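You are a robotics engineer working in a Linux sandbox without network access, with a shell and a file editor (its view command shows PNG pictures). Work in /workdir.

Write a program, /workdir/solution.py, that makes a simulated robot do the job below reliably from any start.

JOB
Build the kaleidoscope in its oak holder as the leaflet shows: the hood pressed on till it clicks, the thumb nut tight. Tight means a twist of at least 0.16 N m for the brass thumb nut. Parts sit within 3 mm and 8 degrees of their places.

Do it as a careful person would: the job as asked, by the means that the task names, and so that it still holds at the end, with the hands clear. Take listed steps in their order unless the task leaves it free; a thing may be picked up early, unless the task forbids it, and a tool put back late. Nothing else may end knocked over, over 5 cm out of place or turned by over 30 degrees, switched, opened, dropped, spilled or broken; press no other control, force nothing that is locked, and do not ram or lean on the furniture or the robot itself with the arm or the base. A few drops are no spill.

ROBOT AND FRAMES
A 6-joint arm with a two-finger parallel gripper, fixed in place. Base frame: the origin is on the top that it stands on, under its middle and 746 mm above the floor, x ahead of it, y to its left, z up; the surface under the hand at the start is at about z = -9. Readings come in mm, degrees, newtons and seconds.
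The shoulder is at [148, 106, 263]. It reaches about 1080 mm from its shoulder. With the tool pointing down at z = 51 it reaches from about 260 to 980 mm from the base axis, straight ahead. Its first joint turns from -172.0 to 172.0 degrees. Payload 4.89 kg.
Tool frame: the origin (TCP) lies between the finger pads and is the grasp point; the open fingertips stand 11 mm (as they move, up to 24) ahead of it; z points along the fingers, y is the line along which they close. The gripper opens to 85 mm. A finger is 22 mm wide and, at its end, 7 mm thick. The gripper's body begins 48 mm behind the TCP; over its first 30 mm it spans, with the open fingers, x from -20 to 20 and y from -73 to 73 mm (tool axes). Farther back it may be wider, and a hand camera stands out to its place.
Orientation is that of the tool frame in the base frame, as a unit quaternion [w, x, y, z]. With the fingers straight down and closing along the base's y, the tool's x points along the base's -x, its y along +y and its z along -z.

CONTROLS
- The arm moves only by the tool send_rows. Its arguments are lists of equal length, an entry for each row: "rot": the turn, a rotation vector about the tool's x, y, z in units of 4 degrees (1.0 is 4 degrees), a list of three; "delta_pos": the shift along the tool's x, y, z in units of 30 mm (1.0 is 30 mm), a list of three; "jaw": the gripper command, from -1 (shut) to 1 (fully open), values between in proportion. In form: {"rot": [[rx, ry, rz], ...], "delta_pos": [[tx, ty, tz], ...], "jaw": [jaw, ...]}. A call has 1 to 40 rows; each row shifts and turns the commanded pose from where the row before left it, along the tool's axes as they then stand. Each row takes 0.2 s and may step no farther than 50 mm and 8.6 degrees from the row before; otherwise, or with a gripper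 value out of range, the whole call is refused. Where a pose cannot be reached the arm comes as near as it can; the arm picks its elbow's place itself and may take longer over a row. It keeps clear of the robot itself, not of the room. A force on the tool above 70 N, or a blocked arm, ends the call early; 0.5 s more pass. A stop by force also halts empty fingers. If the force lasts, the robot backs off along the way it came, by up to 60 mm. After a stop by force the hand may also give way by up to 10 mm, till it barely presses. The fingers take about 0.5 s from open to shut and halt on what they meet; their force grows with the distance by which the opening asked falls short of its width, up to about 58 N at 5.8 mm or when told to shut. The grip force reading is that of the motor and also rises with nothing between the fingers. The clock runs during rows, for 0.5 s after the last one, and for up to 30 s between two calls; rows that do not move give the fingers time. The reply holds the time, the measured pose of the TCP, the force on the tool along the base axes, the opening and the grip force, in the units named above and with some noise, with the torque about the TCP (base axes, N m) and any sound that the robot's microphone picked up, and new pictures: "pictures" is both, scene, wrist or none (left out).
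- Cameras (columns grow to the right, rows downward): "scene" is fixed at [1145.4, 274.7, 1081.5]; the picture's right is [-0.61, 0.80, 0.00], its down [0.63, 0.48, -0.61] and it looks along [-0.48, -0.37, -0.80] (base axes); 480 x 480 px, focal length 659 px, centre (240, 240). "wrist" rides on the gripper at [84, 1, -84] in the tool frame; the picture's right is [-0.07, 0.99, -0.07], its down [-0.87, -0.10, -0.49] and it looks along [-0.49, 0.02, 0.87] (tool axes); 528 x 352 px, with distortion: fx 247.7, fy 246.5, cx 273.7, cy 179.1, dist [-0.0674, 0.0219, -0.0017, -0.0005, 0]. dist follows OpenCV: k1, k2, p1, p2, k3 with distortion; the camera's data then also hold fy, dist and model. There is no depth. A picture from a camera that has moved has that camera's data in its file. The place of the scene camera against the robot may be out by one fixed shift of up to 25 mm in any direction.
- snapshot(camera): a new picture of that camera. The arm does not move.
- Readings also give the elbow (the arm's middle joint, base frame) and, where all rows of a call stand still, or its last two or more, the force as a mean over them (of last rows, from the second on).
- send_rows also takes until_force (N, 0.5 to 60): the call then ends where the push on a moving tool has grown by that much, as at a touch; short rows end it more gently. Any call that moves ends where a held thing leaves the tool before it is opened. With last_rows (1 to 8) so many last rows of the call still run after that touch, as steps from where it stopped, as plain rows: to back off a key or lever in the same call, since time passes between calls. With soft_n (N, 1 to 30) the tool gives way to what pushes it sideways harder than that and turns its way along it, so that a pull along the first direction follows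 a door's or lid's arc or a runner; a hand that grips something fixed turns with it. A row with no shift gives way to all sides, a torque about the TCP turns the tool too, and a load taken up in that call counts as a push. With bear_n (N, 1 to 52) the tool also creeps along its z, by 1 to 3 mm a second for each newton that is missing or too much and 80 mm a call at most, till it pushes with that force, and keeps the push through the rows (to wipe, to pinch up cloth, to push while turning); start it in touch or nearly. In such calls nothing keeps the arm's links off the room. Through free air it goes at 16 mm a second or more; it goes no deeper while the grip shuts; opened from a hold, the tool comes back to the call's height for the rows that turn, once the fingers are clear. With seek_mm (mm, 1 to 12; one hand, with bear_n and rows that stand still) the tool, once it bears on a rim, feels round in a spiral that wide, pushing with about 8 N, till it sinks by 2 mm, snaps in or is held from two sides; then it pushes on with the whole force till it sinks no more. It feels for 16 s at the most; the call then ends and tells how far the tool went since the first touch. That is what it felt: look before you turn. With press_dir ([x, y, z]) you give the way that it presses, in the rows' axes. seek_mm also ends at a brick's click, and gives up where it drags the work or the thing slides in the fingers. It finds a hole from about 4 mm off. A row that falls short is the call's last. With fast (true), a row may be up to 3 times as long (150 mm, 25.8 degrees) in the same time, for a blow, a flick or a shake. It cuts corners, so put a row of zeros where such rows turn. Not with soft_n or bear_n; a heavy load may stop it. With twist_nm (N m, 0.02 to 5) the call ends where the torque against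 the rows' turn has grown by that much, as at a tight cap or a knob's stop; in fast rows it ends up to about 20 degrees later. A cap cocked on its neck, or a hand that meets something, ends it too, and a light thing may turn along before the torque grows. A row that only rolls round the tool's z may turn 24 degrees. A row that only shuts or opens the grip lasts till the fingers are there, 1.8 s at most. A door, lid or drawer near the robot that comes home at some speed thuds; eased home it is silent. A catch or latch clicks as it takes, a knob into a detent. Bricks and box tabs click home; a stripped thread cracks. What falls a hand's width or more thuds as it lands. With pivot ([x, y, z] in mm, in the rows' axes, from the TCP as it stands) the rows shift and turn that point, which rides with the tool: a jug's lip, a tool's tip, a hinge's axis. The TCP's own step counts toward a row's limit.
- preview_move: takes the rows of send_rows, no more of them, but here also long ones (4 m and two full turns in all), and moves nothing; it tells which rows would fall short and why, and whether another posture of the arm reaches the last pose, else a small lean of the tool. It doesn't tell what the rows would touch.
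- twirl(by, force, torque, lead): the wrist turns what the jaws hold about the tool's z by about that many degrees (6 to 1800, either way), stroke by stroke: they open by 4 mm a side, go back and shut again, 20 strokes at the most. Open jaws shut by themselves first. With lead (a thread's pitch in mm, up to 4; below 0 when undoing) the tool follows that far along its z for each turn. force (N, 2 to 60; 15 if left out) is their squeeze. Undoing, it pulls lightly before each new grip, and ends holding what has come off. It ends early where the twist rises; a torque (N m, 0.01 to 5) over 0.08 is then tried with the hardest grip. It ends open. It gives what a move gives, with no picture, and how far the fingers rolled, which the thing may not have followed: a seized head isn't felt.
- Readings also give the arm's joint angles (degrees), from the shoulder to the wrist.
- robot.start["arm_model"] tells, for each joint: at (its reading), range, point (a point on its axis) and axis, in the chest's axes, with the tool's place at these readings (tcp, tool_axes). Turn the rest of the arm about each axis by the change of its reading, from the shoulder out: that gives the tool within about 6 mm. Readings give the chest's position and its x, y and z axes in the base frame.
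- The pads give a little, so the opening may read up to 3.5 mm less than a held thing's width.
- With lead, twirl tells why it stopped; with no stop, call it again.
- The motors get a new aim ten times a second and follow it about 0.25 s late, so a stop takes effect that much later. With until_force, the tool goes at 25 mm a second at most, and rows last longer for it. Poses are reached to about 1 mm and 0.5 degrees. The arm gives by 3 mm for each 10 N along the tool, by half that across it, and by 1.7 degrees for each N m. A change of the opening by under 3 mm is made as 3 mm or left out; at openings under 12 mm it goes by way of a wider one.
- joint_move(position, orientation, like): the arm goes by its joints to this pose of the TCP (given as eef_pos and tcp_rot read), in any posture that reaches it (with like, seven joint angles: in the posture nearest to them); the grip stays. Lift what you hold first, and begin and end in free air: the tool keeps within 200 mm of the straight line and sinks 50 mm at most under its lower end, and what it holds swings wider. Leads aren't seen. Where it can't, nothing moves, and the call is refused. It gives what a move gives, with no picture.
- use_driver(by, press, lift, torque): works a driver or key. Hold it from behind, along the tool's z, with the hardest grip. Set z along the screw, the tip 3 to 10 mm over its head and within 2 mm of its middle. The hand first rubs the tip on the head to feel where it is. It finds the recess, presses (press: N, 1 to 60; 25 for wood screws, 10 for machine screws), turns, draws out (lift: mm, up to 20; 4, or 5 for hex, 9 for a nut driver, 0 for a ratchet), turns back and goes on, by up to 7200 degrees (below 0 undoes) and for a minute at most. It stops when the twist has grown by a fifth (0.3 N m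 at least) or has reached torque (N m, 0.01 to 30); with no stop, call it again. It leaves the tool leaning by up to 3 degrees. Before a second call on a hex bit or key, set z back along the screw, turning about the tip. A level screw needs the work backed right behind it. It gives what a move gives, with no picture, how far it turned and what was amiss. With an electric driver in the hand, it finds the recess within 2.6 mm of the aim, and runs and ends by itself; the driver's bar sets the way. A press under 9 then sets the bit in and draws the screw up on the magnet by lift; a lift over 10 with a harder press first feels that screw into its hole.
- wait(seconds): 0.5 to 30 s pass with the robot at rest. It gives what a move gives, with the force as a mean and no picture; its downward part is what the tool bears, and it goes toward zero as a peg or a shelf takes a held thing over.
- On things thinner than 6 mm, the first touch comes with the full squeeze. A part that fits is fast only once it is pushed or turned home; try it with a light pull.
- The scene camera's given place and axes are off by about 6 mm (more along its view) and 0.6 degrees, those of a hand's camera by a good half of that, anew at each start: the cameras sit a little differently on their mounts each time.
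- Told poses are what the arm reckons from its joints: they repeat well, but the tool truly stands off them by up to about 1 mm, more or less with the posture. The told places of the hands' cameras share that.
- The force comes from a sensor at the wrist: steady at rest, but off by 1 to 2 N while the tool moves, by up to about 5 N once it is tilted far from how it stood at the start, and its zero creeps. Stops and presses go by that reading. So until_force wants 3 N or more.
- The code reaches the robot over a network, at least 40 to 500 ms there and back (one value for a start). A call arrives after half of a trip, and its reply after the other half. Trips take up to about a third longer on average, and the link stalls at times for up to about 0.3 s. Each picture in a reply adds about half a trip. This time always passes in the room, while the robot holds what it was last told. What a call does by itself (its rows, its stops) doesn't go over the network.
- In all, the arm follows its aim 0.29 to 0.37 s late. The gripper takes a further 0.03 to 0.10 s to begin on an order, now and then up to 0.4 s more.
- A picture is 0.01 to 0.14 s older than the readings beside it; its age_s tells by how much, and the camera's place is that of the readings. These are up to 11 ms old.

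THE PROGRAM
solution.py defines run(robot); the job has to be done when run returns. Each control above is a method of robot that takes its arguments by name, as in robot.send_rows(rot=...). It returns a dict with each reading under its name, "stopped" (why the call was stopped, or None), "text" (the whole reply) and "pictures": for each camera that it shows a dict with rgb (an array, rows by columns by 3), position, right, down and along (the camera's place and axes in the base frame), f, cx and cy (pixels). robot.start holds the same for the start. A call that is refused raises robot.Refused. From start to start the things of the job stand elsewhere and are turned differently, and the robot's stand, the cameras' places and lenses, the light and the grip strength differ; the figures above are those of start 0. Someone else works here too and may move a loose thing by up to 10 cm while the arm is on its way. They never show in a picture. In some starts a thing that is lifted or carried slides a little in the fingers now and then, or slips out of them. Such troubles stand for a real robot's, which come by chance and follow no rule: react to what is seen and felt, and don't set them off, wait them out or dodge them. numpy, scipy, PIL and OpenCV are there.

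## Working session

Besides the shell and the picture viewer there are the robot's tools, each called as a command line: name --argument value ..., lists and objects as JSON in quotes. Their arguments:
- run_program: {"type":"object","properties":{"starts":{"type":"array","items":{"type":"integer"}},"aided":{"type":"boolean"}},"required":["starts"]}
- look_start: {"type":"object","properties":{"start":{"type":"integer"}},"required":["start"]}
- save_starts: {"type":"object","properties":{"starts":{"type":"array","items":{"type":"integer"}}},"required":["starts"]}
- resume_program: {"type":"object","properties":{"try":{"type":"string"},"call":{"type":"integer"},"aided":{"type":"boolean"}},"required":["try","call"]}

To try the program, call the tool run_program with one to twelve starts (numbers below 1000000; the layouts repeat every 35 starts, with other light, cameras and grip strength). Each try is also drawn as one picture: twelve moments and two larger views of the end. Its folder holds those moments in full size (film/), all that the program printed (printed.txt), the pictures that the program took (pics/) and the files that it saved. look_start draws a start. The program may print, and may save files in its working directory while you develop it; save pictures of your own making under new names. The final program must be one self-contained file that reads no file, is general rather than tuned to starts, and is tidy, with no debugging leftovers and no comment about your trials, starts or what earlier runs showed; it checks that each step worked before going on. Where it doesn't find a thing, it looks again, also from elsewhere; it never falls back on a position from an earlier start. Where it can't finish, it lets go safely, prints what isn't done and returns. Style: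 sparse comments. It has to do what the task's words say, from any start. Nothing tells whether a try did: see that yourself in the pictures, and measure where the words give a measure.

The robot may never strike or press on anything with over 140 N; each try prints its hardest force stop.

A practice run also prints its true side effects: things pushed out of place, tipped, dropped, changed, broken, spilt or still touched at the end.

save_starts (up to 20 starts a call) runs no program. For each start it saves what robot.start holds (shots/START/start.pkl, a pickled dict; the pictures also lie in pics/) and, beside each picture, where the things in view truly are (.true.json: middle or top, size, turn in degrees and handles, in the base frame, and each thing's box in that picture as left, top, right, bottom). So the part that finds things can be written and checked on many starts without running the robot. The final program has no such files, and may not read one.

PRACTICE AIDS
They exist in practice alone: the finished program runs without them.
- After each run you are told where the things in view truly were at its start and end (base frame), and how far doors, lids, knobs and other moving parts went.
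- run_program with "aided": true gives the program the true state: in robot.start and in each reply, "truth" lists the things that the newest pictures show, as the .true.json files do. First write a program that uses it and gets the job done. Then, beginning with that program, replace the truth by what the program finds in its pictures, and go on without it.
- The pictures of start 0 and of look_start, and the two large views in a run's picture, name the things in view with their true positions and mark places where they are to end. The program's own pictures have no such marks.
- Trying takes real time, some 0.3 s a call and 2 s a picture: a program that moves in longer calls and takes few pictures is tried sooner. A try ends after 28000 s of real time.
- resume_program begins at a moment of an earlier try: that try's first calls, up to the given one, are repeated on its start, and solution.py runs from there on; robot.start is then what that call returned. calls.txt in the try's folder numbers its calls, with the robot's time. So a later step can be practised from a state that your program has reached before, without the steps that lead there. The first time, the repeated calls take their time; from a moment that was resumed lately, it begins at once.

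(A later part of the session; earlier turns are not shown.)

run_program --starts '[162,169,171,172,173,174,161,180,200,188]'

```text
start 162: the program ran to its end; ended at 1723 s after 706 calls; force stops 0; side effects: none; picture: runs/036_start162/film.png
truly, at the start (base frame, mm): mirror prism middle [270.0, -552.0, 67.0], turned -68.0 degrees; long brass sleeve middle [517.0, -654.0, 9.0], turned 165.0 degrees; blue glass wheel middle [185.0, -442.0, 1.0], turned -148.0 degrees; black spacer middle [235.0, -754.0, -3.0], turned -19.0 degrees; red glass wheel middle [356.0, -601.0, 1.0], turned -35.0 degrees; brass end hood middle [384.0, -848.0, 3.0], turned -25.0 degrees; brass thumb nut middle [322.0, -813.0, 0.0], turned -179.0 degrees; kaleidoscope barrel middle [249.0, -678.0, 112.0], turned 135.0 degrees; water cup middle [84.0, -580.0, 49.0], turned -108.0 degrees; orange glass petal middle [104.0, -381.0, 2.0], turned 142.0 degrees; purple glass petal middle [43.0, -499.0, 2.0], turned 161.0 degrees; teal glass lozenge middle [45.0, -350.0, 2.0], turned 130.0 degrees
truly, at the end (base frame, mm): blue glass wheel middle [229.0, -698.0, 172.0], turned -148.0 degrees; red glass wheel middle [229.0, -698.0, 200.0], turned -95.0 degrees; brass end hood middle [243.0, -674.0, 149.0], turned -104.0 degrees; brass thumb nut middle [228.0, -698.0, 217.0], turned 100.0 degrees; kaleidoscope barrel middle [249.0, -678.0, 112.0], turned 136.0 degrees; kaleidoscope leaflet middle [17.0, -821.0, 125.0], turned 140.0 degrees; water cup middle [84.0, -580.0, 49.0], turned -108.0 degrees; purple glass petal middle [43.0, -499.0, 2.0], turned 161.0 degrees; pink glass lozenge middle [-64.0, -564.0, 2.0], turned 124.0 degrees
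With the thumb nut: the thumb nut is not there.
With the thumb nut: stopped in row 7: the held thing left the tool; the commanded pose is now the measured one.
The kaleidoscope is built.

start 169: the program ran to its end; ended at 1124 s after 486 calls; force stops 0; side effects: none; picture: runs/036_start169/film.png
truly, at the start (base frame, mm): mirror prism middle [686.0, -466.0, 72.0], turned 128.0 degrees; long brass sleeve middle [873.0, -423.0, 13.0], turned -117.0 degrees; blue glass wheel middle [489.0, -162.0, 5.0], turned 60.0 degrees; black spacer middle [553.0, -311.0, 1.0], turned 91.0 degrees; red glass wheel middle [433.0, -375.0, 5.0], turned -92.0 degrees; brass end hood middle [789.0, -241.0, 8.0], turned -14.0 degrees; brass thumb nut middle [626.0, -227.0, 4.0], turned -149.0 degrees; kaleidoscope barrel middle [649.0, -350.0, 118.0], turned 176.0 degrees; purple glass petal middle [321.0, -345.0, 6.0], turned -173.0 degrees; orange glass petal middle [359.0, -265.0, 6.0], turned -122.0 degrees; pink glass lozenge middle [292.0, -489.0, 6.0], turned 158.0 degrees; yellow glass petal middle [243.0, -428.0, 6.0], turned -175.0 degrees; pink glass lozenge middle [209.0, -345.0, 6.0], turned -151.0 degrees
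truly, at the end (base frame, mm): blue glass wheel middle [647.0, -379.0, 178.0], turned 11.0 degrees; red glass wheel middle [647.0, -379.0, 206.0], turned -124.0 degrees; brass end hood middle [641.0, -351.0, 155.0], turned -64.0 degrees; brass thumb nut middle [647.0, -379.0, 223.0], turned -64.0 degrees; kaleidoscope barrel middle [648.0, -350.0, 118.0], turned 177.0 degrees; kaleidoscope leaflet middle [628.0, -646.0, 128.0], turned 176.0 degrees
The kaleidoscope is built.

start 171: the program ran to its end; ended at 1306 s after 531 calls; force stops 0; side effects: none; picture: runs/036_start171/film.png
truly, at the start (base frame, mm): mirror prism middle [584.0, -349.0, 60.0], turned 39.0 degrees; long brass sleeve middle [713.0, -319.0, 8.0], turned -179.0 degrees; blue glass wheel middle [301.0, -334.0, 0.0], turned 73.0 degrees; black spacer middle [797.0, -480.0, -3.0], turned -29.0 degrees; red glass wheel middle [623.0, -143.0, 0.0], turned 33.0 degrees; brass end hood middle [714.0, -389.0, 3.0], turned 171.0 degrees; brass thumb nut middle [521.0, -204.0, -1.0], turned -176.0 degrees; kaleidoscope barrel middle [517.0, -291.0, 101.0], turned -180.0 degrees; water cup middle [433.0, -73.0, 49.0], turned 64.0 degrees; copper patina bottle middle [823.0, 0.0, 65.0], turned 3.0 degrees
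truly, at the end (base frame, mm): blue glass wheel middle [517.0, -325.0, 154.0], turned 61.0 degrees; red glass wheel middle [517.0, -326.0, 179.0], turned -25.0 degrees; brass end hood middle [517.0, -286.0, 135.0], turned -179.0 degrees; brass thumb nut middle [517.0, -327.0, 195.0], turned -145.0 degrees; kaleidoscope barrel middle [517.0, -294.0, 102.0], turned -180.0 degrees; kaleidoscope leaflet middle [482.0, -593.0, 138.0], turned -180.0 degrees; pink glass lozenge middle [223.0, -405.0, 3.0], turned 177.0 degrees; water cup middle [433.0, -73.0, 49.0], turned 64.0 degrees; orange glass petal middle [232.0, -235.0, 3.0], turned 143.0 degrees
The kaleidoscope is built.

start 172: the program ran to its end; ended at 1025 s after 481 calls; force stops 0; side effects: none; picture: runs/036_start172/film.png
truly, at the start (base frame, mm): mirror prism middle [753.0, -425.0, 59.0], turned 61.0 degrees; long brass sleeve middle [702.0, -278.0, 12.0], turned -46.0 degrees; blue glass wheel middle [371.0, -236.0, 5.0], turned 30.0 degrees; black spacer middle [731.0, -235.0, 2.0], turned -46.0 degrees; red glass wheel middle [381.0, -381.0, 5.0], turned 146.0 degrees; brass end hood middle [568.0, -445.0, 7.0], turned -15.0 degrees; brass thumb nut middle [683.0, -346.0, 4.0], turned 87.0 degrees; kaleidoscope barrel middle [528.0, -308.0, 96.0], turned 175.0 degrees; kaleidoscope leaflet middle [413.0, -588.0, 115.0], turned 171.0 degrees; grinder coolant bottle middle [530.0, -167.0, 63.0], turned -109.0 degrees; purple glass petal middle [293.0, -271.0, 7.0], turned -157.0 degrees; pink glass lozenge middle [237.0, -411.0, 7.0], turned 179.0 degrees; copper patina bottle middle [692.0, -512.0, 63.0], turned -150.0 degrees; pink glass lozenge middle [208.0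, -296.0, 7.0], turned 159.0 degrees; orange glass petal middle [295.0, -168.0, 7.0], turned 133.0 degrees; yellow glass petal middle [149.0, -364.0, 7.0], turned 142.0 degrees
truly, at the end (base frame, mm): blue glass wheel middle [526.0, -333.0, 145.0], turned -7.0 degrees; red glass wheel middle [526.0, -333.0, 168.0], turned 106.0 degrees; brass end hood middle [522.0, -309.0, 126.0], turned -65.0 degrees; brass thumb nut middle [526.0, -333.0, 182.0], turned -78.0 degrees; kaleidoscope barrel middle [528.0, -309.0, 96.0], turned 175.0 degrees; kaleidoscope leaflet middle [413.0, -588.0, 115.0], turned 171.0 degrees; grinder coolant bottle middle [530.0, -167.0, 63.0], turned -109.0 degrees; copper patina bottle middle [692.0, -512.0, 63.0], turned -150.0 degrees; purple glass petal middle [293.0, -271.0, 7.0], turned -157.0 degrees; pink glass lozenge middle [237.0, -411.0, 7.0], turned 179.0 degrees; orange glass petal middle [295.0, -168.0, 7.0], turned 133.0 degrees; pink glass lozenge middle [208.0, -296.0, 7.0], turned 159.0 degrees
The kaleidoscope is built.

start 173: the program ran to its end; ended at 1262 s after 788 calls; force stops 0; side effects: none; picture: runs/036_start173/film.png
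truly, at the start (base frame, mm): mirror prism middle [-12.0, 594.0, 66.0], turned -42.0 degrees; long brass sleeve middle [288.0, 474.0, 13.0], turned -67.0 degrees; blue glass wheel middle [305.0, 717.0, 5.0], turned -34.0 degrees; black spacer middle [8.0, 506.0, 2.0], turned 178.0 degrees; red glass wheel middle [372.0, 520.0, 5.0], turned 92.0 degrees; brass end hood middle [154.0, 411.0, 8.0], turned -1.0 degrees; brass thumb nut middle [7.0, 358.0, 4.0], turned -3.0 degrees; kaleidoscope barrel middle [149.0, 548.0, 108.0], turned 44.0 degrees
truly, at the end (base frame, mm): blue glass wheel middle [129.0, 569.0, 163.0], turned 42.0 degrees; red glass wheel middle [129.0, 569.0, 189.0], turned -179.0 degrees; brass end hood middle [156.0, 541.0, 142.0], turned 44.0 degrees; brass thumb nut middle [7.0, 358.0, 4.0], turned -3.0 degrees; kaleidoscope barrel middle [149.0, 548.0, 108.0], turned 44.0 degrees; kaleidoscope leaflet middle [-43.0, 769.0, 131.0], turned 43.0 degrees
With the thumb nut: the arm fell short.
With the thumb nut: the arm fell short.
With the thumb nut: the arm fell short.
With the thumb nut: the arm fell short.
With the thumb nut: the arm fell short.
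With the thumb nut: the arm fell short.
With the thumb nut: the arm fell short.
With the thumb nut: the arm fell short.
With the thumb nut: the arm fell short.
With the thumb nut: the arm fell short.
With the thumb nut: the arm fell short.
With the thumb nut: the arm fell short.
With the thumb nut: the arm fell short.
With the thumb nut: the arm fell short.
With the thumb nut: the arm fell short.
With the thumb nut: the arm fell short.
With the thumb nut: the arm fell short.
With the thumb nut: the arm fell short.
With the thumb nut: the arm fell short.
With the thumb nut: the arm fell short.
Stopped: the thumb nut could not be fitted. Not done: thumb nut

start 174: the program ran to its end; ended at 2507 s after 979 calls; force stops 1, the hardest at 70 N; side effects: none; picture: runs/036_start174/film.png
truly, at the start (base frame, mm): mirror prism middle [838.0, 334.0, 62.0], turned -129.0 degrees; long brass sleeve middle [581.0, 362.0, 13.0], turned -14.0 degrees; blue glass wheel middle [653.0, 77.0, 6.0], turned -21.0 degrees; black spacer middle [911.0, 426.0, 3.0], turned 92.0 degrees; red glass wheel middle [487.0, 239.0, 6.0], turned -126.0 degrees; brass end hood middle [792.0, 149.0, 8.0], turned 152.0 degrees; grinder coolant bottle middle [361.0, 175.0, 67.0], turned -20.0 degrees
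truly, at the end (base frame, mm): mirror prism middle [584.0, 213.0, 15.0], turned 3.0 degrees; long brass sleeve middle [581.0, 362.0, 13.0], turned -14.0 degrees; blue glass wheel middle [653.0, 77.0, 6.0], turned -21.0 degrees; black spacer middle [911.0, 426.0, 3.0], turned 92.0 degrees; red glass wheel middle [487.0, 239.0, 6.0], turned -126.0 degrees; brass end hood middle [792.0, 149.0, 8.0], turned 152.0 degrees; brass thumb nut middle [851.0, 197.0, 5.0], turned -10.0 degrees; kaleidoscope barrel middle [740.0, 266.0, 101.0], turned -140.0 degrees; grinder coolant bottle middle [361.0, 175.0, 67.0], turned -20.0 degrees; orange glass petal middle [481.0, 121.0, 8.0], turned -97.0 degrees; purple glass petal middle [538.0, 70.0, 8.0], turned -155.0 degrees; teal glass lozenge middle [416.0, 85.0, 9.0], turned -116.0 degrees; pink glass lozenge middle [466.0, 8.0, 9.0], turned -159.0 degrees; pink glass lozenge middle [619.0, -25.0, 9.0], turned -171.0 degrees; yellow glass petal middle [523.0, -65.0, 8.0], turned -113.0 degrees
of the mirror prism: there is no room for the hand.
While letting go of the mirror prism: there is no room for the hand.
While letting go of the mirror prism: there is no room for the hand.
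While letting go of the mirror prism: there is no room for the hand.
While letting go of the mirror prism: there is no room for the hand.
While letting go of the mirror prism: there is no room for the hand.
While letting go of the mirror prism: there is no room for the hand.
While letting go of the mirror prism: there is no room for the hand.
While letting go of the mirror prism: there is no room for the hand.
While letting go of the mirror prism: there is no room for the hand.
While letting go of the mirror prism: there is no room for the hand.
While letting go of the mirror prism: there is no room for the hand.
While letting go of the mirror prism: stopped in row 3: the held thing left the tool; the commanded pose is now the measured one.
While letting go of the mirror prism: there is no room for the hand.
While letting go of the mirror prism: there is no room for the hand.
While letting go of the mirror prism: there is no room for the hand.
While letting go of the mirror prism: there is no room for the hand.
While letting go of the mirror prism: there is no room for the hand.
While letting go of the mirror prism: there is no room for the hand.
While letting go of the mirror prism: stopped in row 4: the held thing left the tool; the commanded pose is now the measured one.
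While letting go of the mirror prism: there is no room for the hand.
While letting go of the mirror prism: there is no room for the hand.
While letting go of the mirror prism: there is no room for the hand.
While letting go of the mirror prism: there is no room for the hand.
While letting go of the mirror prism: there is no room for the hand.
While letting go of the mirror prism: there is no room for the hand.
While letting go of the mirror prism: stopped in row 4: the held thing left the tool; the commanded pose is now the measured one.
While letting go of the mirror prism: there is no room for the hand.
While letting go of the mirror prism: there is no room for the hand.
While letting go of the mirror prism: there is no room for the hand.
While letting go of the mirror prism: there is no room for the hand.
While letting go of the mirror prism: there is no room for the hand.
Stopped: the mirror prism could not be fitted. Not done: mirror prism, hood, sleeve, blue wheel, spacer, red wheel, thumb nut

start 161: the program crashed; ended at 67 s after 52 calls; force stops 0; side effects: none; picture: runs/036_start161/film.png
truly, at the start (base frame, mm): mirror prism middle [236.0, -844.0, 59.0], turned 105.0 degrees; long brass sleeve middle [328.0, -901.0, 13.0], turned -32.0 degrees; blue glass wheel middle [209.0, -510.0, 7.0], turned -135.0 degrees; black spacer middle [467.0, -804.0, 3.0], turned 60.0 degrees; red glass wheel middle [364.0, -598.0, 7.0], turned -77.0 degrees; brass end hood middle [134.0, -686.0, 9.0], turned -119.0 degrees; brass thumb nut middle [204.0, -776.0, 6.0], turned -56.0 degrees
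truly, at the end (base frame, mm): mirror prism middle [236.0, -844.0, 59.0], turned 105.0 degrees; long brass sleeve middle [328.0, -901.0, 13.0], turned -32.0 degrees; blue glass wheel middle [209.0, -510.0, 7.0], turned -135.0 degrees; black spacer middle [467.0, -804.0, 3.0], turned 60.0 degrees; red glass wheel middle [364.0, -598.0, 7.0], turned -77.0 degrees; brass end hood middle [134.0, -686.0, 9.0], turned -119.0 degrees; brass thumb nut middle [204.0, -776.0, 6.0], turned -56.0 degrees
With the mirror prism: there is no room for the hand.
Traceback (most recent call last):
  File "solution.py", line 1396, in first_hold
    return self.choose_hold(part, body)
           ~~~~~~~~~~~~~~~~^^^^^^^^^^^^
  File "solution.py", line 1381, in choose_hold
    hold = self.best_hold(way for wide in holds for way in (wide, replace(wide, spare=9, cost=wide.cost + 0.4)))
  File "solution.py", line 1369, in best_hold
    raise Trouble("there is no room for the hand")
<run_path>.Trouble: there is no room for the hand

During handling of the above exception, another exception occurred:

Traceback (most recent call last):
  File "solution.py", line 1807, in run
    try: _run(L)
         ~~~~^^^
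  File "solution.py", line 1780, in run
    builder.add(part)
    ~~~~~~~~~~~^^^^^^
  File "solution.py", line 1754, in add
    elif self.pick(part, body or self.find(part)):
         ~~~~~~~~~^^^^^^^^^^^^^^^^^^^^^^^^^^^^^^^
  File "solution.py", line 1429, in pick
    hold = self.first_hold(part, body)
  File "solution.py", line 1398, in first_hold
    self.decoys += [(part, body)] * (body.match < 0.7)
                   ~~~~~~~~~~~~~~~^~~~~~~~~~~~~~~~~~~~
TypeError: can't multiply sequence by non-int of type 'numpy.bool'

start 180: the program ran to its end; ended at 1246 s after 574 calls; force stops 0; side effects: none; picture: runs/036_start180/film.png
truly, at the start (base frame, mm): mirror prism middle [478.0, -436.0, 63.0], turned 109.0 degrees; long brass sleeve middle [666.0, -329.0, 9.0], turned -146.0 degrees; blue glass wheel middle [375.0, -233.0, 1.0], turned 115.0 degrees; black spacer middle [483.0, -400.0, -2.0], turned 81.0 degrees; red glass wheel middle [330.0, -370.0, 1.0], turned 78.0 degrees; brass end hood middle [634.0, -243.0, 4.0], turned 30.0 degrees; brass thumb nut middle [708.0, -433.0, 0.0], turned 118.0 degrees; rose window leaflet middle [-61.0, -576.0, 141.0], turned 180.0 degrees; yellow glass petal middle [114.0, -401.0, 4.0], turned -167.0 degrees; pink glass lozenge middle [226.0, -409.0, 3.0], turned -170.0 degrees; pink glass lozenge middle [125.0, -301.0, 3.0], turned 166.0 degrees; rose frame middle [-48.0, -287.0, 3.0], turned 176.0 degrees
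truly, at the end (base frame, mm): blue glass wheel middle [533.0, -338.0, 162.0], turned 82.0 degrees; red glass wheel middle [533.0, -339.0, 188.0], turned 60.0 degrees; brass end hood middle [541.0, -310.0, 141.0], turned 56.0 degrees; brass thumb nut middle [532.0, -340.0, 204.0], turned 96.0 degrees; kaleidoscope barrel middle [535.0, -307.0, 107.0], turned 176.0 degrees; kaleidoscope leaflet middle [499.0, -613.0, 141.0], turned 177.0 degrees; purple glass petal middle [265.0, -264.0, 4.0], turned 144.0 degrees; pink glass lozenge middle [226.0, -409.0, 3.0], turned -170.0 degrees; grinder coolant bottle middle [828.0, -299.0, 66.0], turned 5.0 degrees
With the spacer: the spacer is not there.
The kaleidoscope is built.

start 200: the program ran to its end; ended at 1259 s after 545 calls; force stops 0; side effects: none; picture: runs/036_start200/film.png
truly, at the start (base frame, mm): mirror prism middle [795.0, -461.0, 67.0], turned 97.0 degrees; long brass sleeve middle [708.0, -329.0, 14.0], turned 23.0 degrees; blue glass wheel middle [495.0, -399.0, 7.0], turned -89.0 degrees; black spacer middle [446.0, -261.0, 3.0], turned -146.0 degrees; red glass wheel middle [376.0, -381.0, 7.0], turned 83.0 degrees; brass end hood middle [547.0, -98.0, 9.0], turned 117.0 degrees; brass thumb nut middle [524.0, -224.0, 6.0], turned -64.0 degrees; kaleidoscope barrel middle [537.0, -303.0, 109.0], turned -177.0 degrees; purple glass petal middle [253.0, -352.0, 10.0], turned -167.0 degrees; pink glass lozenge middle [231.0, -466.0, 9.0], turned 141.0 degrees; grinder coolant bottle middle [352.0, -117.0, 73.0], turned -54.0 degrees
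truly, at the end (base frame, mm): blue glass wheel middle [539.0, -337.0, 163.0], turned 166.0 degrees; red glass wheel middle [539.0, -339.0, 188.0], turned 56.0 degrees; brass end hood middle [544.0, -309.0, 143.0], turned 62.0 degrees; brass thumb nut middle [539.0, -339.0, 204.0], turned -137.0 degrees; kaleidoscope barrel middle [537.0, -306.0, 109.0], turned -177.0 degrees; kaleidoscope leaflet middle [594.0, -625.0, 137.0], turned -176.0 degrees; purple glass petal middle [253.0, -352.0, 10.0], turned -167.0 degrees; grinder coolant bottle middle [352.0, -117.0, 73.0], turned -54.0 degrees; pink glass lozenge middle [231.0, -466.0, 9.0], turned 141.0 degrees
The kaleidoscope is built.

start 188: the program ran to its end; ended at 1327 s after 581 calls; force stops 0; side effects: none; picture: runs/036_start188/film.png
truly, at the start (base frame, mm): mirror prism middle [876.0, -354.0, 67.0], turned 139.0 degrees; long brass sleeve middle [975.0, -296.0, 10.0], turned 9.0 degrees; blue glass wheel middle [823.0, -194.0, 2.0], turned 106.0 degrees; black spacer middle [755.0, -443.0, -2.0], turned -136.0 degrees; red glass wheel middle [523.0, -386.0, 2.0], turned 120.0 degrees; brass end hood middle [622.0, -156.0, 4.0], turned 38.0 degrees; brass thumb nut middle [645.0, -311.0, 1.0], turned 173.0 degrees; rose window leaflet middle [151.0, -612.0, 122.0], turned 175.0 degrees; rose frame middle [145.0, -356.0, 3.0], turned 137.0 degrees; yellow glass petal middle [345.0, -452.0, 3.0], turned 175.0 degrees; pink glass lozenge middle [329.0, -353.0, 2.0], turned 152.0 degrees
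truly, at the end (base frame, mm): red glass wheel middle [719.0, -392.0, 198.0], turned 85.0 degrees; brass end hood middle [716.0, -364.0, 149.0], turned -66.0 degrees; brass thumb nut middle [719.0, -393.0, 215.0], turned 151.0 degrees; kaleidoscope barrel middle [722.0, -361.0, 113.0], turned 174.0 degrees; kaleidoscope leaflet middle [631.0, -670.0, 122.0], turned 174.0 degrees; grinder coolant bottle middle [919.0, -489.0, 66.0], turned -139.0 degrees; pink glass lozenge middle [422.0, -430.0, 2.0], turned 166.0 degrees; purple glass petal middle [444.0, -328.0, 3.0], turned 130.0 degrees
The kaleidoscope is built.
```

```bash
cd /workdir && wc src/* && cat src/70_job.py
```

```text
   46   133  1121 src/00_head.py
  160   807  7420 src/10_camera.py
  203  1150  9411 src/20_shape.py
   80   455  4117 src/25_kit.py
   42   366  2224 src/30_hand.py
  175   886  7746 src/40_arm.py
   91   583  4797 src/45_room.py
  137   987  7513 src/50_search.py
  254  1470 13495 src/60_bench.py
  117   856  6223 src/65_holds.py
  246  1268 12306 src/70_job.py
  212   994  9945 src/80_build.py
 1763  9955 86318 total
# ---------------------------------------------------------------- picking up and setting down

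HOVER = 32.0
HEAVIEST_PART = 2.7


class Handler(Bench):
    def __init__(self, robot):
        super().__init__(robot)
        self.first_sight = self.rest_pitch = self.tare = None
        self.failed = []

    def easiest(self, options):
        middle = self.linkage.swing(self.tip)
        return middle + min(wrap(np.array(options) - middle), key=abs)

    @property
    def axle_heading(self):
        return self.easiest(self.barrel.yaw + np.array([0, 180]))

    def barrel_heading(self, face):
        return self.easiest(self.barrel.yaw - 90 * face + np.array([120, -120]))

    def best_hold(self, holds):
        """The hold with the most room round it and on the way to it, less its cost."""
        rated = []
        for hold in holds:
            pose, hand = self.linkage.unwound(hold.pose), hand_balls(min(hold.width + hold.spare, 85))
            room = self.room.clearance([pose.shifted(z * UP) for z in (0, 10, 20, HOVER)], hand)
            tried = sum(abs(wrap(pose.heading - f.heading)) < 40 and apart(pose.place, f.place) < 20 for f in self.failed)
            at_hand = abs(pose.heading - self.arm.pose.heading) + abs(pose.pitch - self.arm.pose.pitch) < 6
            cost = (hold.cost + 0.5 * tried + 0.001 * abs(pose.heading - self.linkage.swing(pose.place))
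                    - 0.25 * (at_hand and np.linalg.norm(pose.place - self.arm.place) < 90))
            if room > 0:
                rated.append((room, cost, hand, replace(hold, pose=pose)))
        score, choice = -np.inf, None
        for room, cost, hand, hold in sorted(rated, key=lambda r: r[1] - r[0])[:25]:
            if room - cost > score + 0.1:
                room = min(room, self.room.way_up(hold.pose.shifted(HOVER * UP), hand, self.cruise + 30)[0])
                if room > 0 and room - cost > score:
                    score, choice = room - cost, hold
        note("pose", round(score, 2), choice and (choice.pose.place.round(), round(choice.pose.heading), round(choice.pose.pitch), choice.swing, round(choice.cost, 2)))
        if choice is None:
            raise Trouble("there is no room for the hand")
        return choice

    def choose_hold(self, part, body):
        if body.axes[2, 2] > 0.7 or part.is_wheel:
            holds = standing_holds(part, body)
        elif part is PRISM:
            holds = edge_holds(part, body)
        elif part is HOOD and body.foot > self.room.table + 4:
            holds = carrying_holds(part, body)
        else:
            holds = [*righting_holds(part, body), *carrying_holds(part, body)]
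        hold = self.best_hold(way for wide in holds for way in (wide, replace(wide, spare=9, cost=wide.cost + 0.4)))
        if part.angular and hold.swing is None:
            # Off centre, so that the knuckles will pass the axle.
            away = level(self.barrel_heading(face_side(body.seen_from(hold.pose)))) @ self.barrel.axes[:, 0]
            hold.pose = hold.pose.shifted(2.5 * np.sign(away) * hold.pose.axes[:, 0])
        return hold

    def first_hold(self, part, body):
        """A good hold if the map allows one, else the best after another look round."""
        with suppress(Trouble):
            hold = self.choose_hold(part, body)
            if hold.cost < 1.0:
                return hold
        self.map_afresh(part, body)
        try:
            return self.choose_hold(part, body)
        except Trouble:
            self.decoys += [(part, body)] * (body.match < 0.7)
            raise

    def examine(self, part, body, hold):
        """Hovers over the hold, and tells how the part truly lies."""
        arm = self.arm
        arm.grip(hold.width + 20)
        hover = hold.pose.at_height(max(hold.pose.place[2], body.corners[:, 2].max() + 6) + HOVER)
        self.travel(hover)
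        views = [arm.look()]
        for ahead in (60, 40, -50):
            beside = hover.shifted(ahead * level(hover.heading) + 10 * UP)
            if self.room.clearance(along([hover, beside], 15), self.hand()) > 0.9:
                arm.go(beside, gently=True)
                views.append(arm.look())
                arm.go(hover, gently=True)
                break
        rival = best(b for b in self.candidates(part, views, body.middle, 40, part.tilts)
                     if -0.9 - (not part.reversible) < b.axes[:, 2] @ body.axes[:, 2] < 0.9)
        rivals = [self.refine(b, views, self.overview) for b in (rival, 180 in part.tilts and body.flipped) if b]
        seen = best([self.refine(body, views, self.overview), *rivals])
        note("close", len(views), seen.middle - body.middle, seen.axes[:, 2], round(max([0] + [b.match for b in rivals]), 2), round(seen.match, 2))
        if seen.match < 0.45:
            self.decoys.append((part, body))
            raise Trouble(f"the {part.name} is not there")
        return seen

    def pick(self, part, body):
        """Lifts the part; tells whether it is held so that it can be fitted."""
        arm = self.arm
        self.forget(part)
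        hold = self.first_hold(part, body)
        for _ in range(3):
            body = self.examine(part, body, hold)
            hold = self.choose_hold(part, body)
            if apart(hold.pose.place, arm.place) < 10 and np.linalg.norm(arm.row(arm, hold.pose)[:3]) < 8:
                break
        else:
            raise Trouble(f"it is not clear how the {part.name} lies")
        self.failed.append(hold.pose)
        arm.grip(hold.width + hold.spare)
        self.tare = arm.weigh()
        if hold.skims:
            self.skim(hold)
        else:
            arm.settle(hold.pose)
            last = fit(body, [arm.look()], [3, 3, 0, 0, 0, 0, 0, 0])
            note("last", last.place - body.place, round(last.match, 2), arm.place - hold.pose.place)
            if last.match < 0.35 or apart(last.place, body.place) > 3:
                raise Trouble(f"the {part.name} is no longer there")
        arm.load = body.seen_from(hold.pose.at_height(arm.place[2]))
        self.rest_pitch = None if hold.swing is None else hold.pose.pitch + hold.swing
        arm.grip(hold.width - 4.3)
        while hold.swing == 0 and not arm.holding and arm.jaws > 5:
            arm.grip(arm.jaws - 4)
        self.check_hold(part)
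        self.first_sight = arm.load, self.sight_in_hand(arm.load)
        self.lift()
        self.check_hold(part)
        self.failed.pop()
        return hold.swing is None

    def skim(self, hold):
        """Sets the fingertips on the table, close beside a part that is widest at its bottom."""
        self.arm.settle(hold.pose.shifted(8 * UP))
        self.arm.grip(hold.width + 5)
        self.arm.sink(16, force=3)

    def lift(self):
        """Goes straight up, and off the barrel if the part is on it."""
        arm, start, rise = self.arm, self.arm.pose, HOVER
        if apart(arm.held.middle, self.tip) < 45 and arm.held.place[2] > self.barrel.place[2] - 20:
            rise = max(HOVER, self.tip[2] + 10 - arm.held.foot)
            arm.go(start.shifted(8 * UP), gently=True)
            note("weight", arm.weigh() - self.tare)
            if arm.weigh() - self.tare > HEAVIEST_PART:
                arm.sink(8)
                self.release()
                raise Trouble("the barrel comes along")
        arm.go(start.shifted(rise * UP), gently=True)
        note("weight lifted", arm.weigh() - self.tare)

    def check_hold(self, part):
        if not self.arm.holding:
            raise Trouble(f"the {part.name} is not in the hand")

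    def sight_in_hand(self, guess):
        arm = self.arm
        view = arm.look()
        freedoms = np.zeros((4, 8))
        freedoms[:3, :3], freedoms[3, 3:6] = arm.axes.T * [[2], [0.4], [2]], 2 * arm.axes[:, 1]
        seen = fit(guess.carried_by(arm), [view], freedoms).seen_from(arm)
        if seen.match < 0.75 or np.linalg.norm(seen.place - guess.place) > 1.5:
            for x, z, tilt in itertools.product((-8, -4, 0, 4, 8), (0, 4, 8), (-9, 0, 9)):
                moved = guess.changed(np.array([x, 0, z, 0, tilt, 0, 0, 0]))
                other = fit(moved.carried_by(arm), [view], freedoms).seen_from(arm)
                seen = best([seen, other.doubted(0.03 + 0.005 * abs(tilt))])
            seen = fit(seen.carried_by(arm), [view], freedoms, (3, 2)).seen_from(arm)
        note("in hand", seen.place - guess.place, Rotation.from_matrix(seen.axes @ guess.axes.T).as_rotvec(degrees=True)[1].round(2), round(seen.match, 2))
        return seen

    def follow_slide(self, part):
        """Corrects the held part's pose by what has changed since it was gripped."""
        self.check_hold(part)
        gripped, first = self.first_sight
        now = self.sight_in_hand(first)
        slid = gripped.seen_from(first).carried_by(now)
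        foot = [0, 0, -part.height]
        if min(first.match, now.match) > 0.55 and np.linalg.norm(slid.world(foot) - self.arm.load.world(foot)) > 1.0:
            note("SLID", slid.place - self.arm.load.place)
            self.arm.load = slid

    def release(self):
        self.arm.load = None
        self.arm.grip(self.arm.opening + 16)

    def free_spots(self):
        """Open places between things that are known to be on the table, the best first."""
        known = 0.88 * self.on_table + 0.12 * self.on_table.mean(0)
        spots = np.vstack([np.linspace(a, b, 12) for a, b in itertools.combinations(known, 2)])
        spots = thinned(spots, 20.0) + self.room.table * UP
        room = np.minimum(self.room.tree.query(spots + 15 * UP)[0], 110)
        awkward = np.maximum(np.abs(apart(spots, self.linkage.shoulder) - 600) - 200, 0)
        cramped = [max(150 - apart(spot, self.tip), 0) + 80 * (1 - self.room.clearance(
            [Pose(spot + 25 * UP, self.linkage.swing(spot))], hand_balls(40))) for spot in spots]
        costs = (awkward + cramped - room + 4 * np.maximum(60 - room, 0) + 0.03 * apart(spots, self.arm.place)) / 100
        for _ in range(6):
            k = np.argmin(costs)
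            yield spots[k], costs[k]
            costs[apart(spots, spots[k]) < 50] += 9

    def set_down(self, part):
        arm = self.arm
        self.follow_slide(part)
        pitch = upright_pitch(arm.load) if self.rest_pitch is None else self.rest_pitch
        holds = []
        for (spot, cost), heading in itertools.product(self.free_spots(), range(0, 360, 20)):
            body = arm.load.carried_by(Pose(spot, heading, pitch))
            holds.append(Hold(Pose(2 * spot - [*body.middle[:2], body.foot], heading, pitch), arm.opening, cost, spare=16))
        pose = self.best_hold(holds).pose
        self.failed.append(pose)
        self.travel(pose.shifted(HOVER * UP))
        self.follow_slide(part)
        if self.rest_pitch is None or not part.steady:
            pose = replace(pose, pitch=pitch + wrap(upright_pitch(arm.load) - pitch, 90))
        arm.settle(pose.shifted((self.room.table + 4 - arm.load.carried_by(pose).foot) * UP))
        touched = arm.sink(28, force=3)
        note("set down", arm.held.foot - self.room.table)
        if not touched or arm.held.foot > self.room.table + 5.5:
            raise Trouble("this is not the bare table")
        self.last_seen[part] = arm.held.middle
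        self.release()
        self.failed.pop()
        arm.go(arm.pose.shifted(HOVER * unit(0.3 * UP - arm.axes[:, 2])), gently=True)

    def let_go(self, part):
        """Gets the hand empty and up in the clear."""
        arm = self.arm
        for patience in range(5, -2, -1):
            try:
                if arm.load is not None and arm.holding and patience > 0:
                    if arm.place[2] < self.cruise:
                        self.lift()
                    self.set_down(part)
                elif arm.load is not None:
                    self.last_seen[part] = arm.place
                    arm.down = -UP @ arm.axes
                    arm.sink(arm.holding * (arm.held.foot - self.room.table + 5), force=3)
                    self.release()
                arm.go(*self.room.way_up(arm.pose, self.hand(), self.cruise)[1], gently=True)
                return
            except Trouble as trouble:
                print(f"While letting go of the {part.name}: {trouble}.")
                note("TROUBLE in let_go", trouble, arm.place)
```

```bash
cd /workdir && cat ev.sh one.sh seg.sh build.sh && ls && ls -d */ | head -30
```

```text
#!/bin/bash
# ev.sh RUN [pattern]: notable events per start
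for d in runs/$1_start*; do echo "--- $d"; awk -v pat="${2:-TROUBLE|FELL|SEEK|MISSING|SLID|twirl}" '/^# =====/{p=$3} /^#/ && $0~pat {sub(/^# /,""); sub(/stopped in row [0-9]+: /,""); sub(/; the commanded pose is now the measured one/,""); print n,p,substr($0,1,130)} /^[0-9]/{n=$1}' $d/trace.txt; done
#!/bin/bash
# one.sh RUN_startN a b [exclude]: notes between calls
awk -v a=$2 -v b=$3 '/^[0-9]/{n=$1} n>=a&&n<=b&&/^# ./{sub(/^# /,""); print n,$0}' runs/$1/trace.txt | sed -e 's/np.float64//g' -e 's/array//g' -e 's/[()]//g' -e 's/  */ /g' -e 's/\.\([0-9][0-9]\)[0-9]*/.\1/g' -e 's/the force on the tool.*tool got/touch/' -e 's/; the commanded pose is now the measured one//' | grep -v -e '^[0-9]* *$' | grep -v -E "${4:-zzz}" | cut -c1-130
f () 
{ 
    awk -v a=$2 -v b=$3 '/^[0-9]/{n=$1} n>=a&&n<=b' runs/$1/trace.txt | grep -v snapsh | sed -e "s/'press_dir': \[[^]]*\]//" -e 's/the force on the tool changed by as much as was ask/touch/' -e "s/send_r //" -e "s/'until_force': //" | cut -c1-${4:-190};
    echo
}
f "$@"
#!/bin/bash
cd /workdir
python3 - "$@" <<'P'
import glob,sys,re
s='\n\n'.join(open(f).read() for f in sorted(glob.glob('src/*.py')))
if 'final' in sys.argv:
    s=''.join(l for l in s.splitlines(True) if not re.match(r'\s*note\(',l))
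else:
    s+=''.join(open(f).read() for f in sys.argv[1:])+open('devlog.py').read()
compile(s,'solution.py','exec')
open('solution.py','w').write(s)
P
all.sh
base_explore.py
build.sh
collect1.py
dev.py
devlog.py
ed.py
ev.sh
exp1.py
exp2.py
exp3.py
exp4.py
exp5.py
exp6.py
exp7.py
exp8.py
exp9.py
exp_state.py
mkstate.py
mont.py
one.sh
pics
replay.py
runs
seg.sh
shots
solution.py
src
src_v1
st.py
start0
t1.py
t10.py
t11.py
t12.py
t13.py
t2.py
t3.py
t4.py
t5.py
t6.py
t7.py
t8.py
t9.py
tmp
tr.py
pics/
runs/
shots/
src/
src_v1/
start0/
tmp/
```

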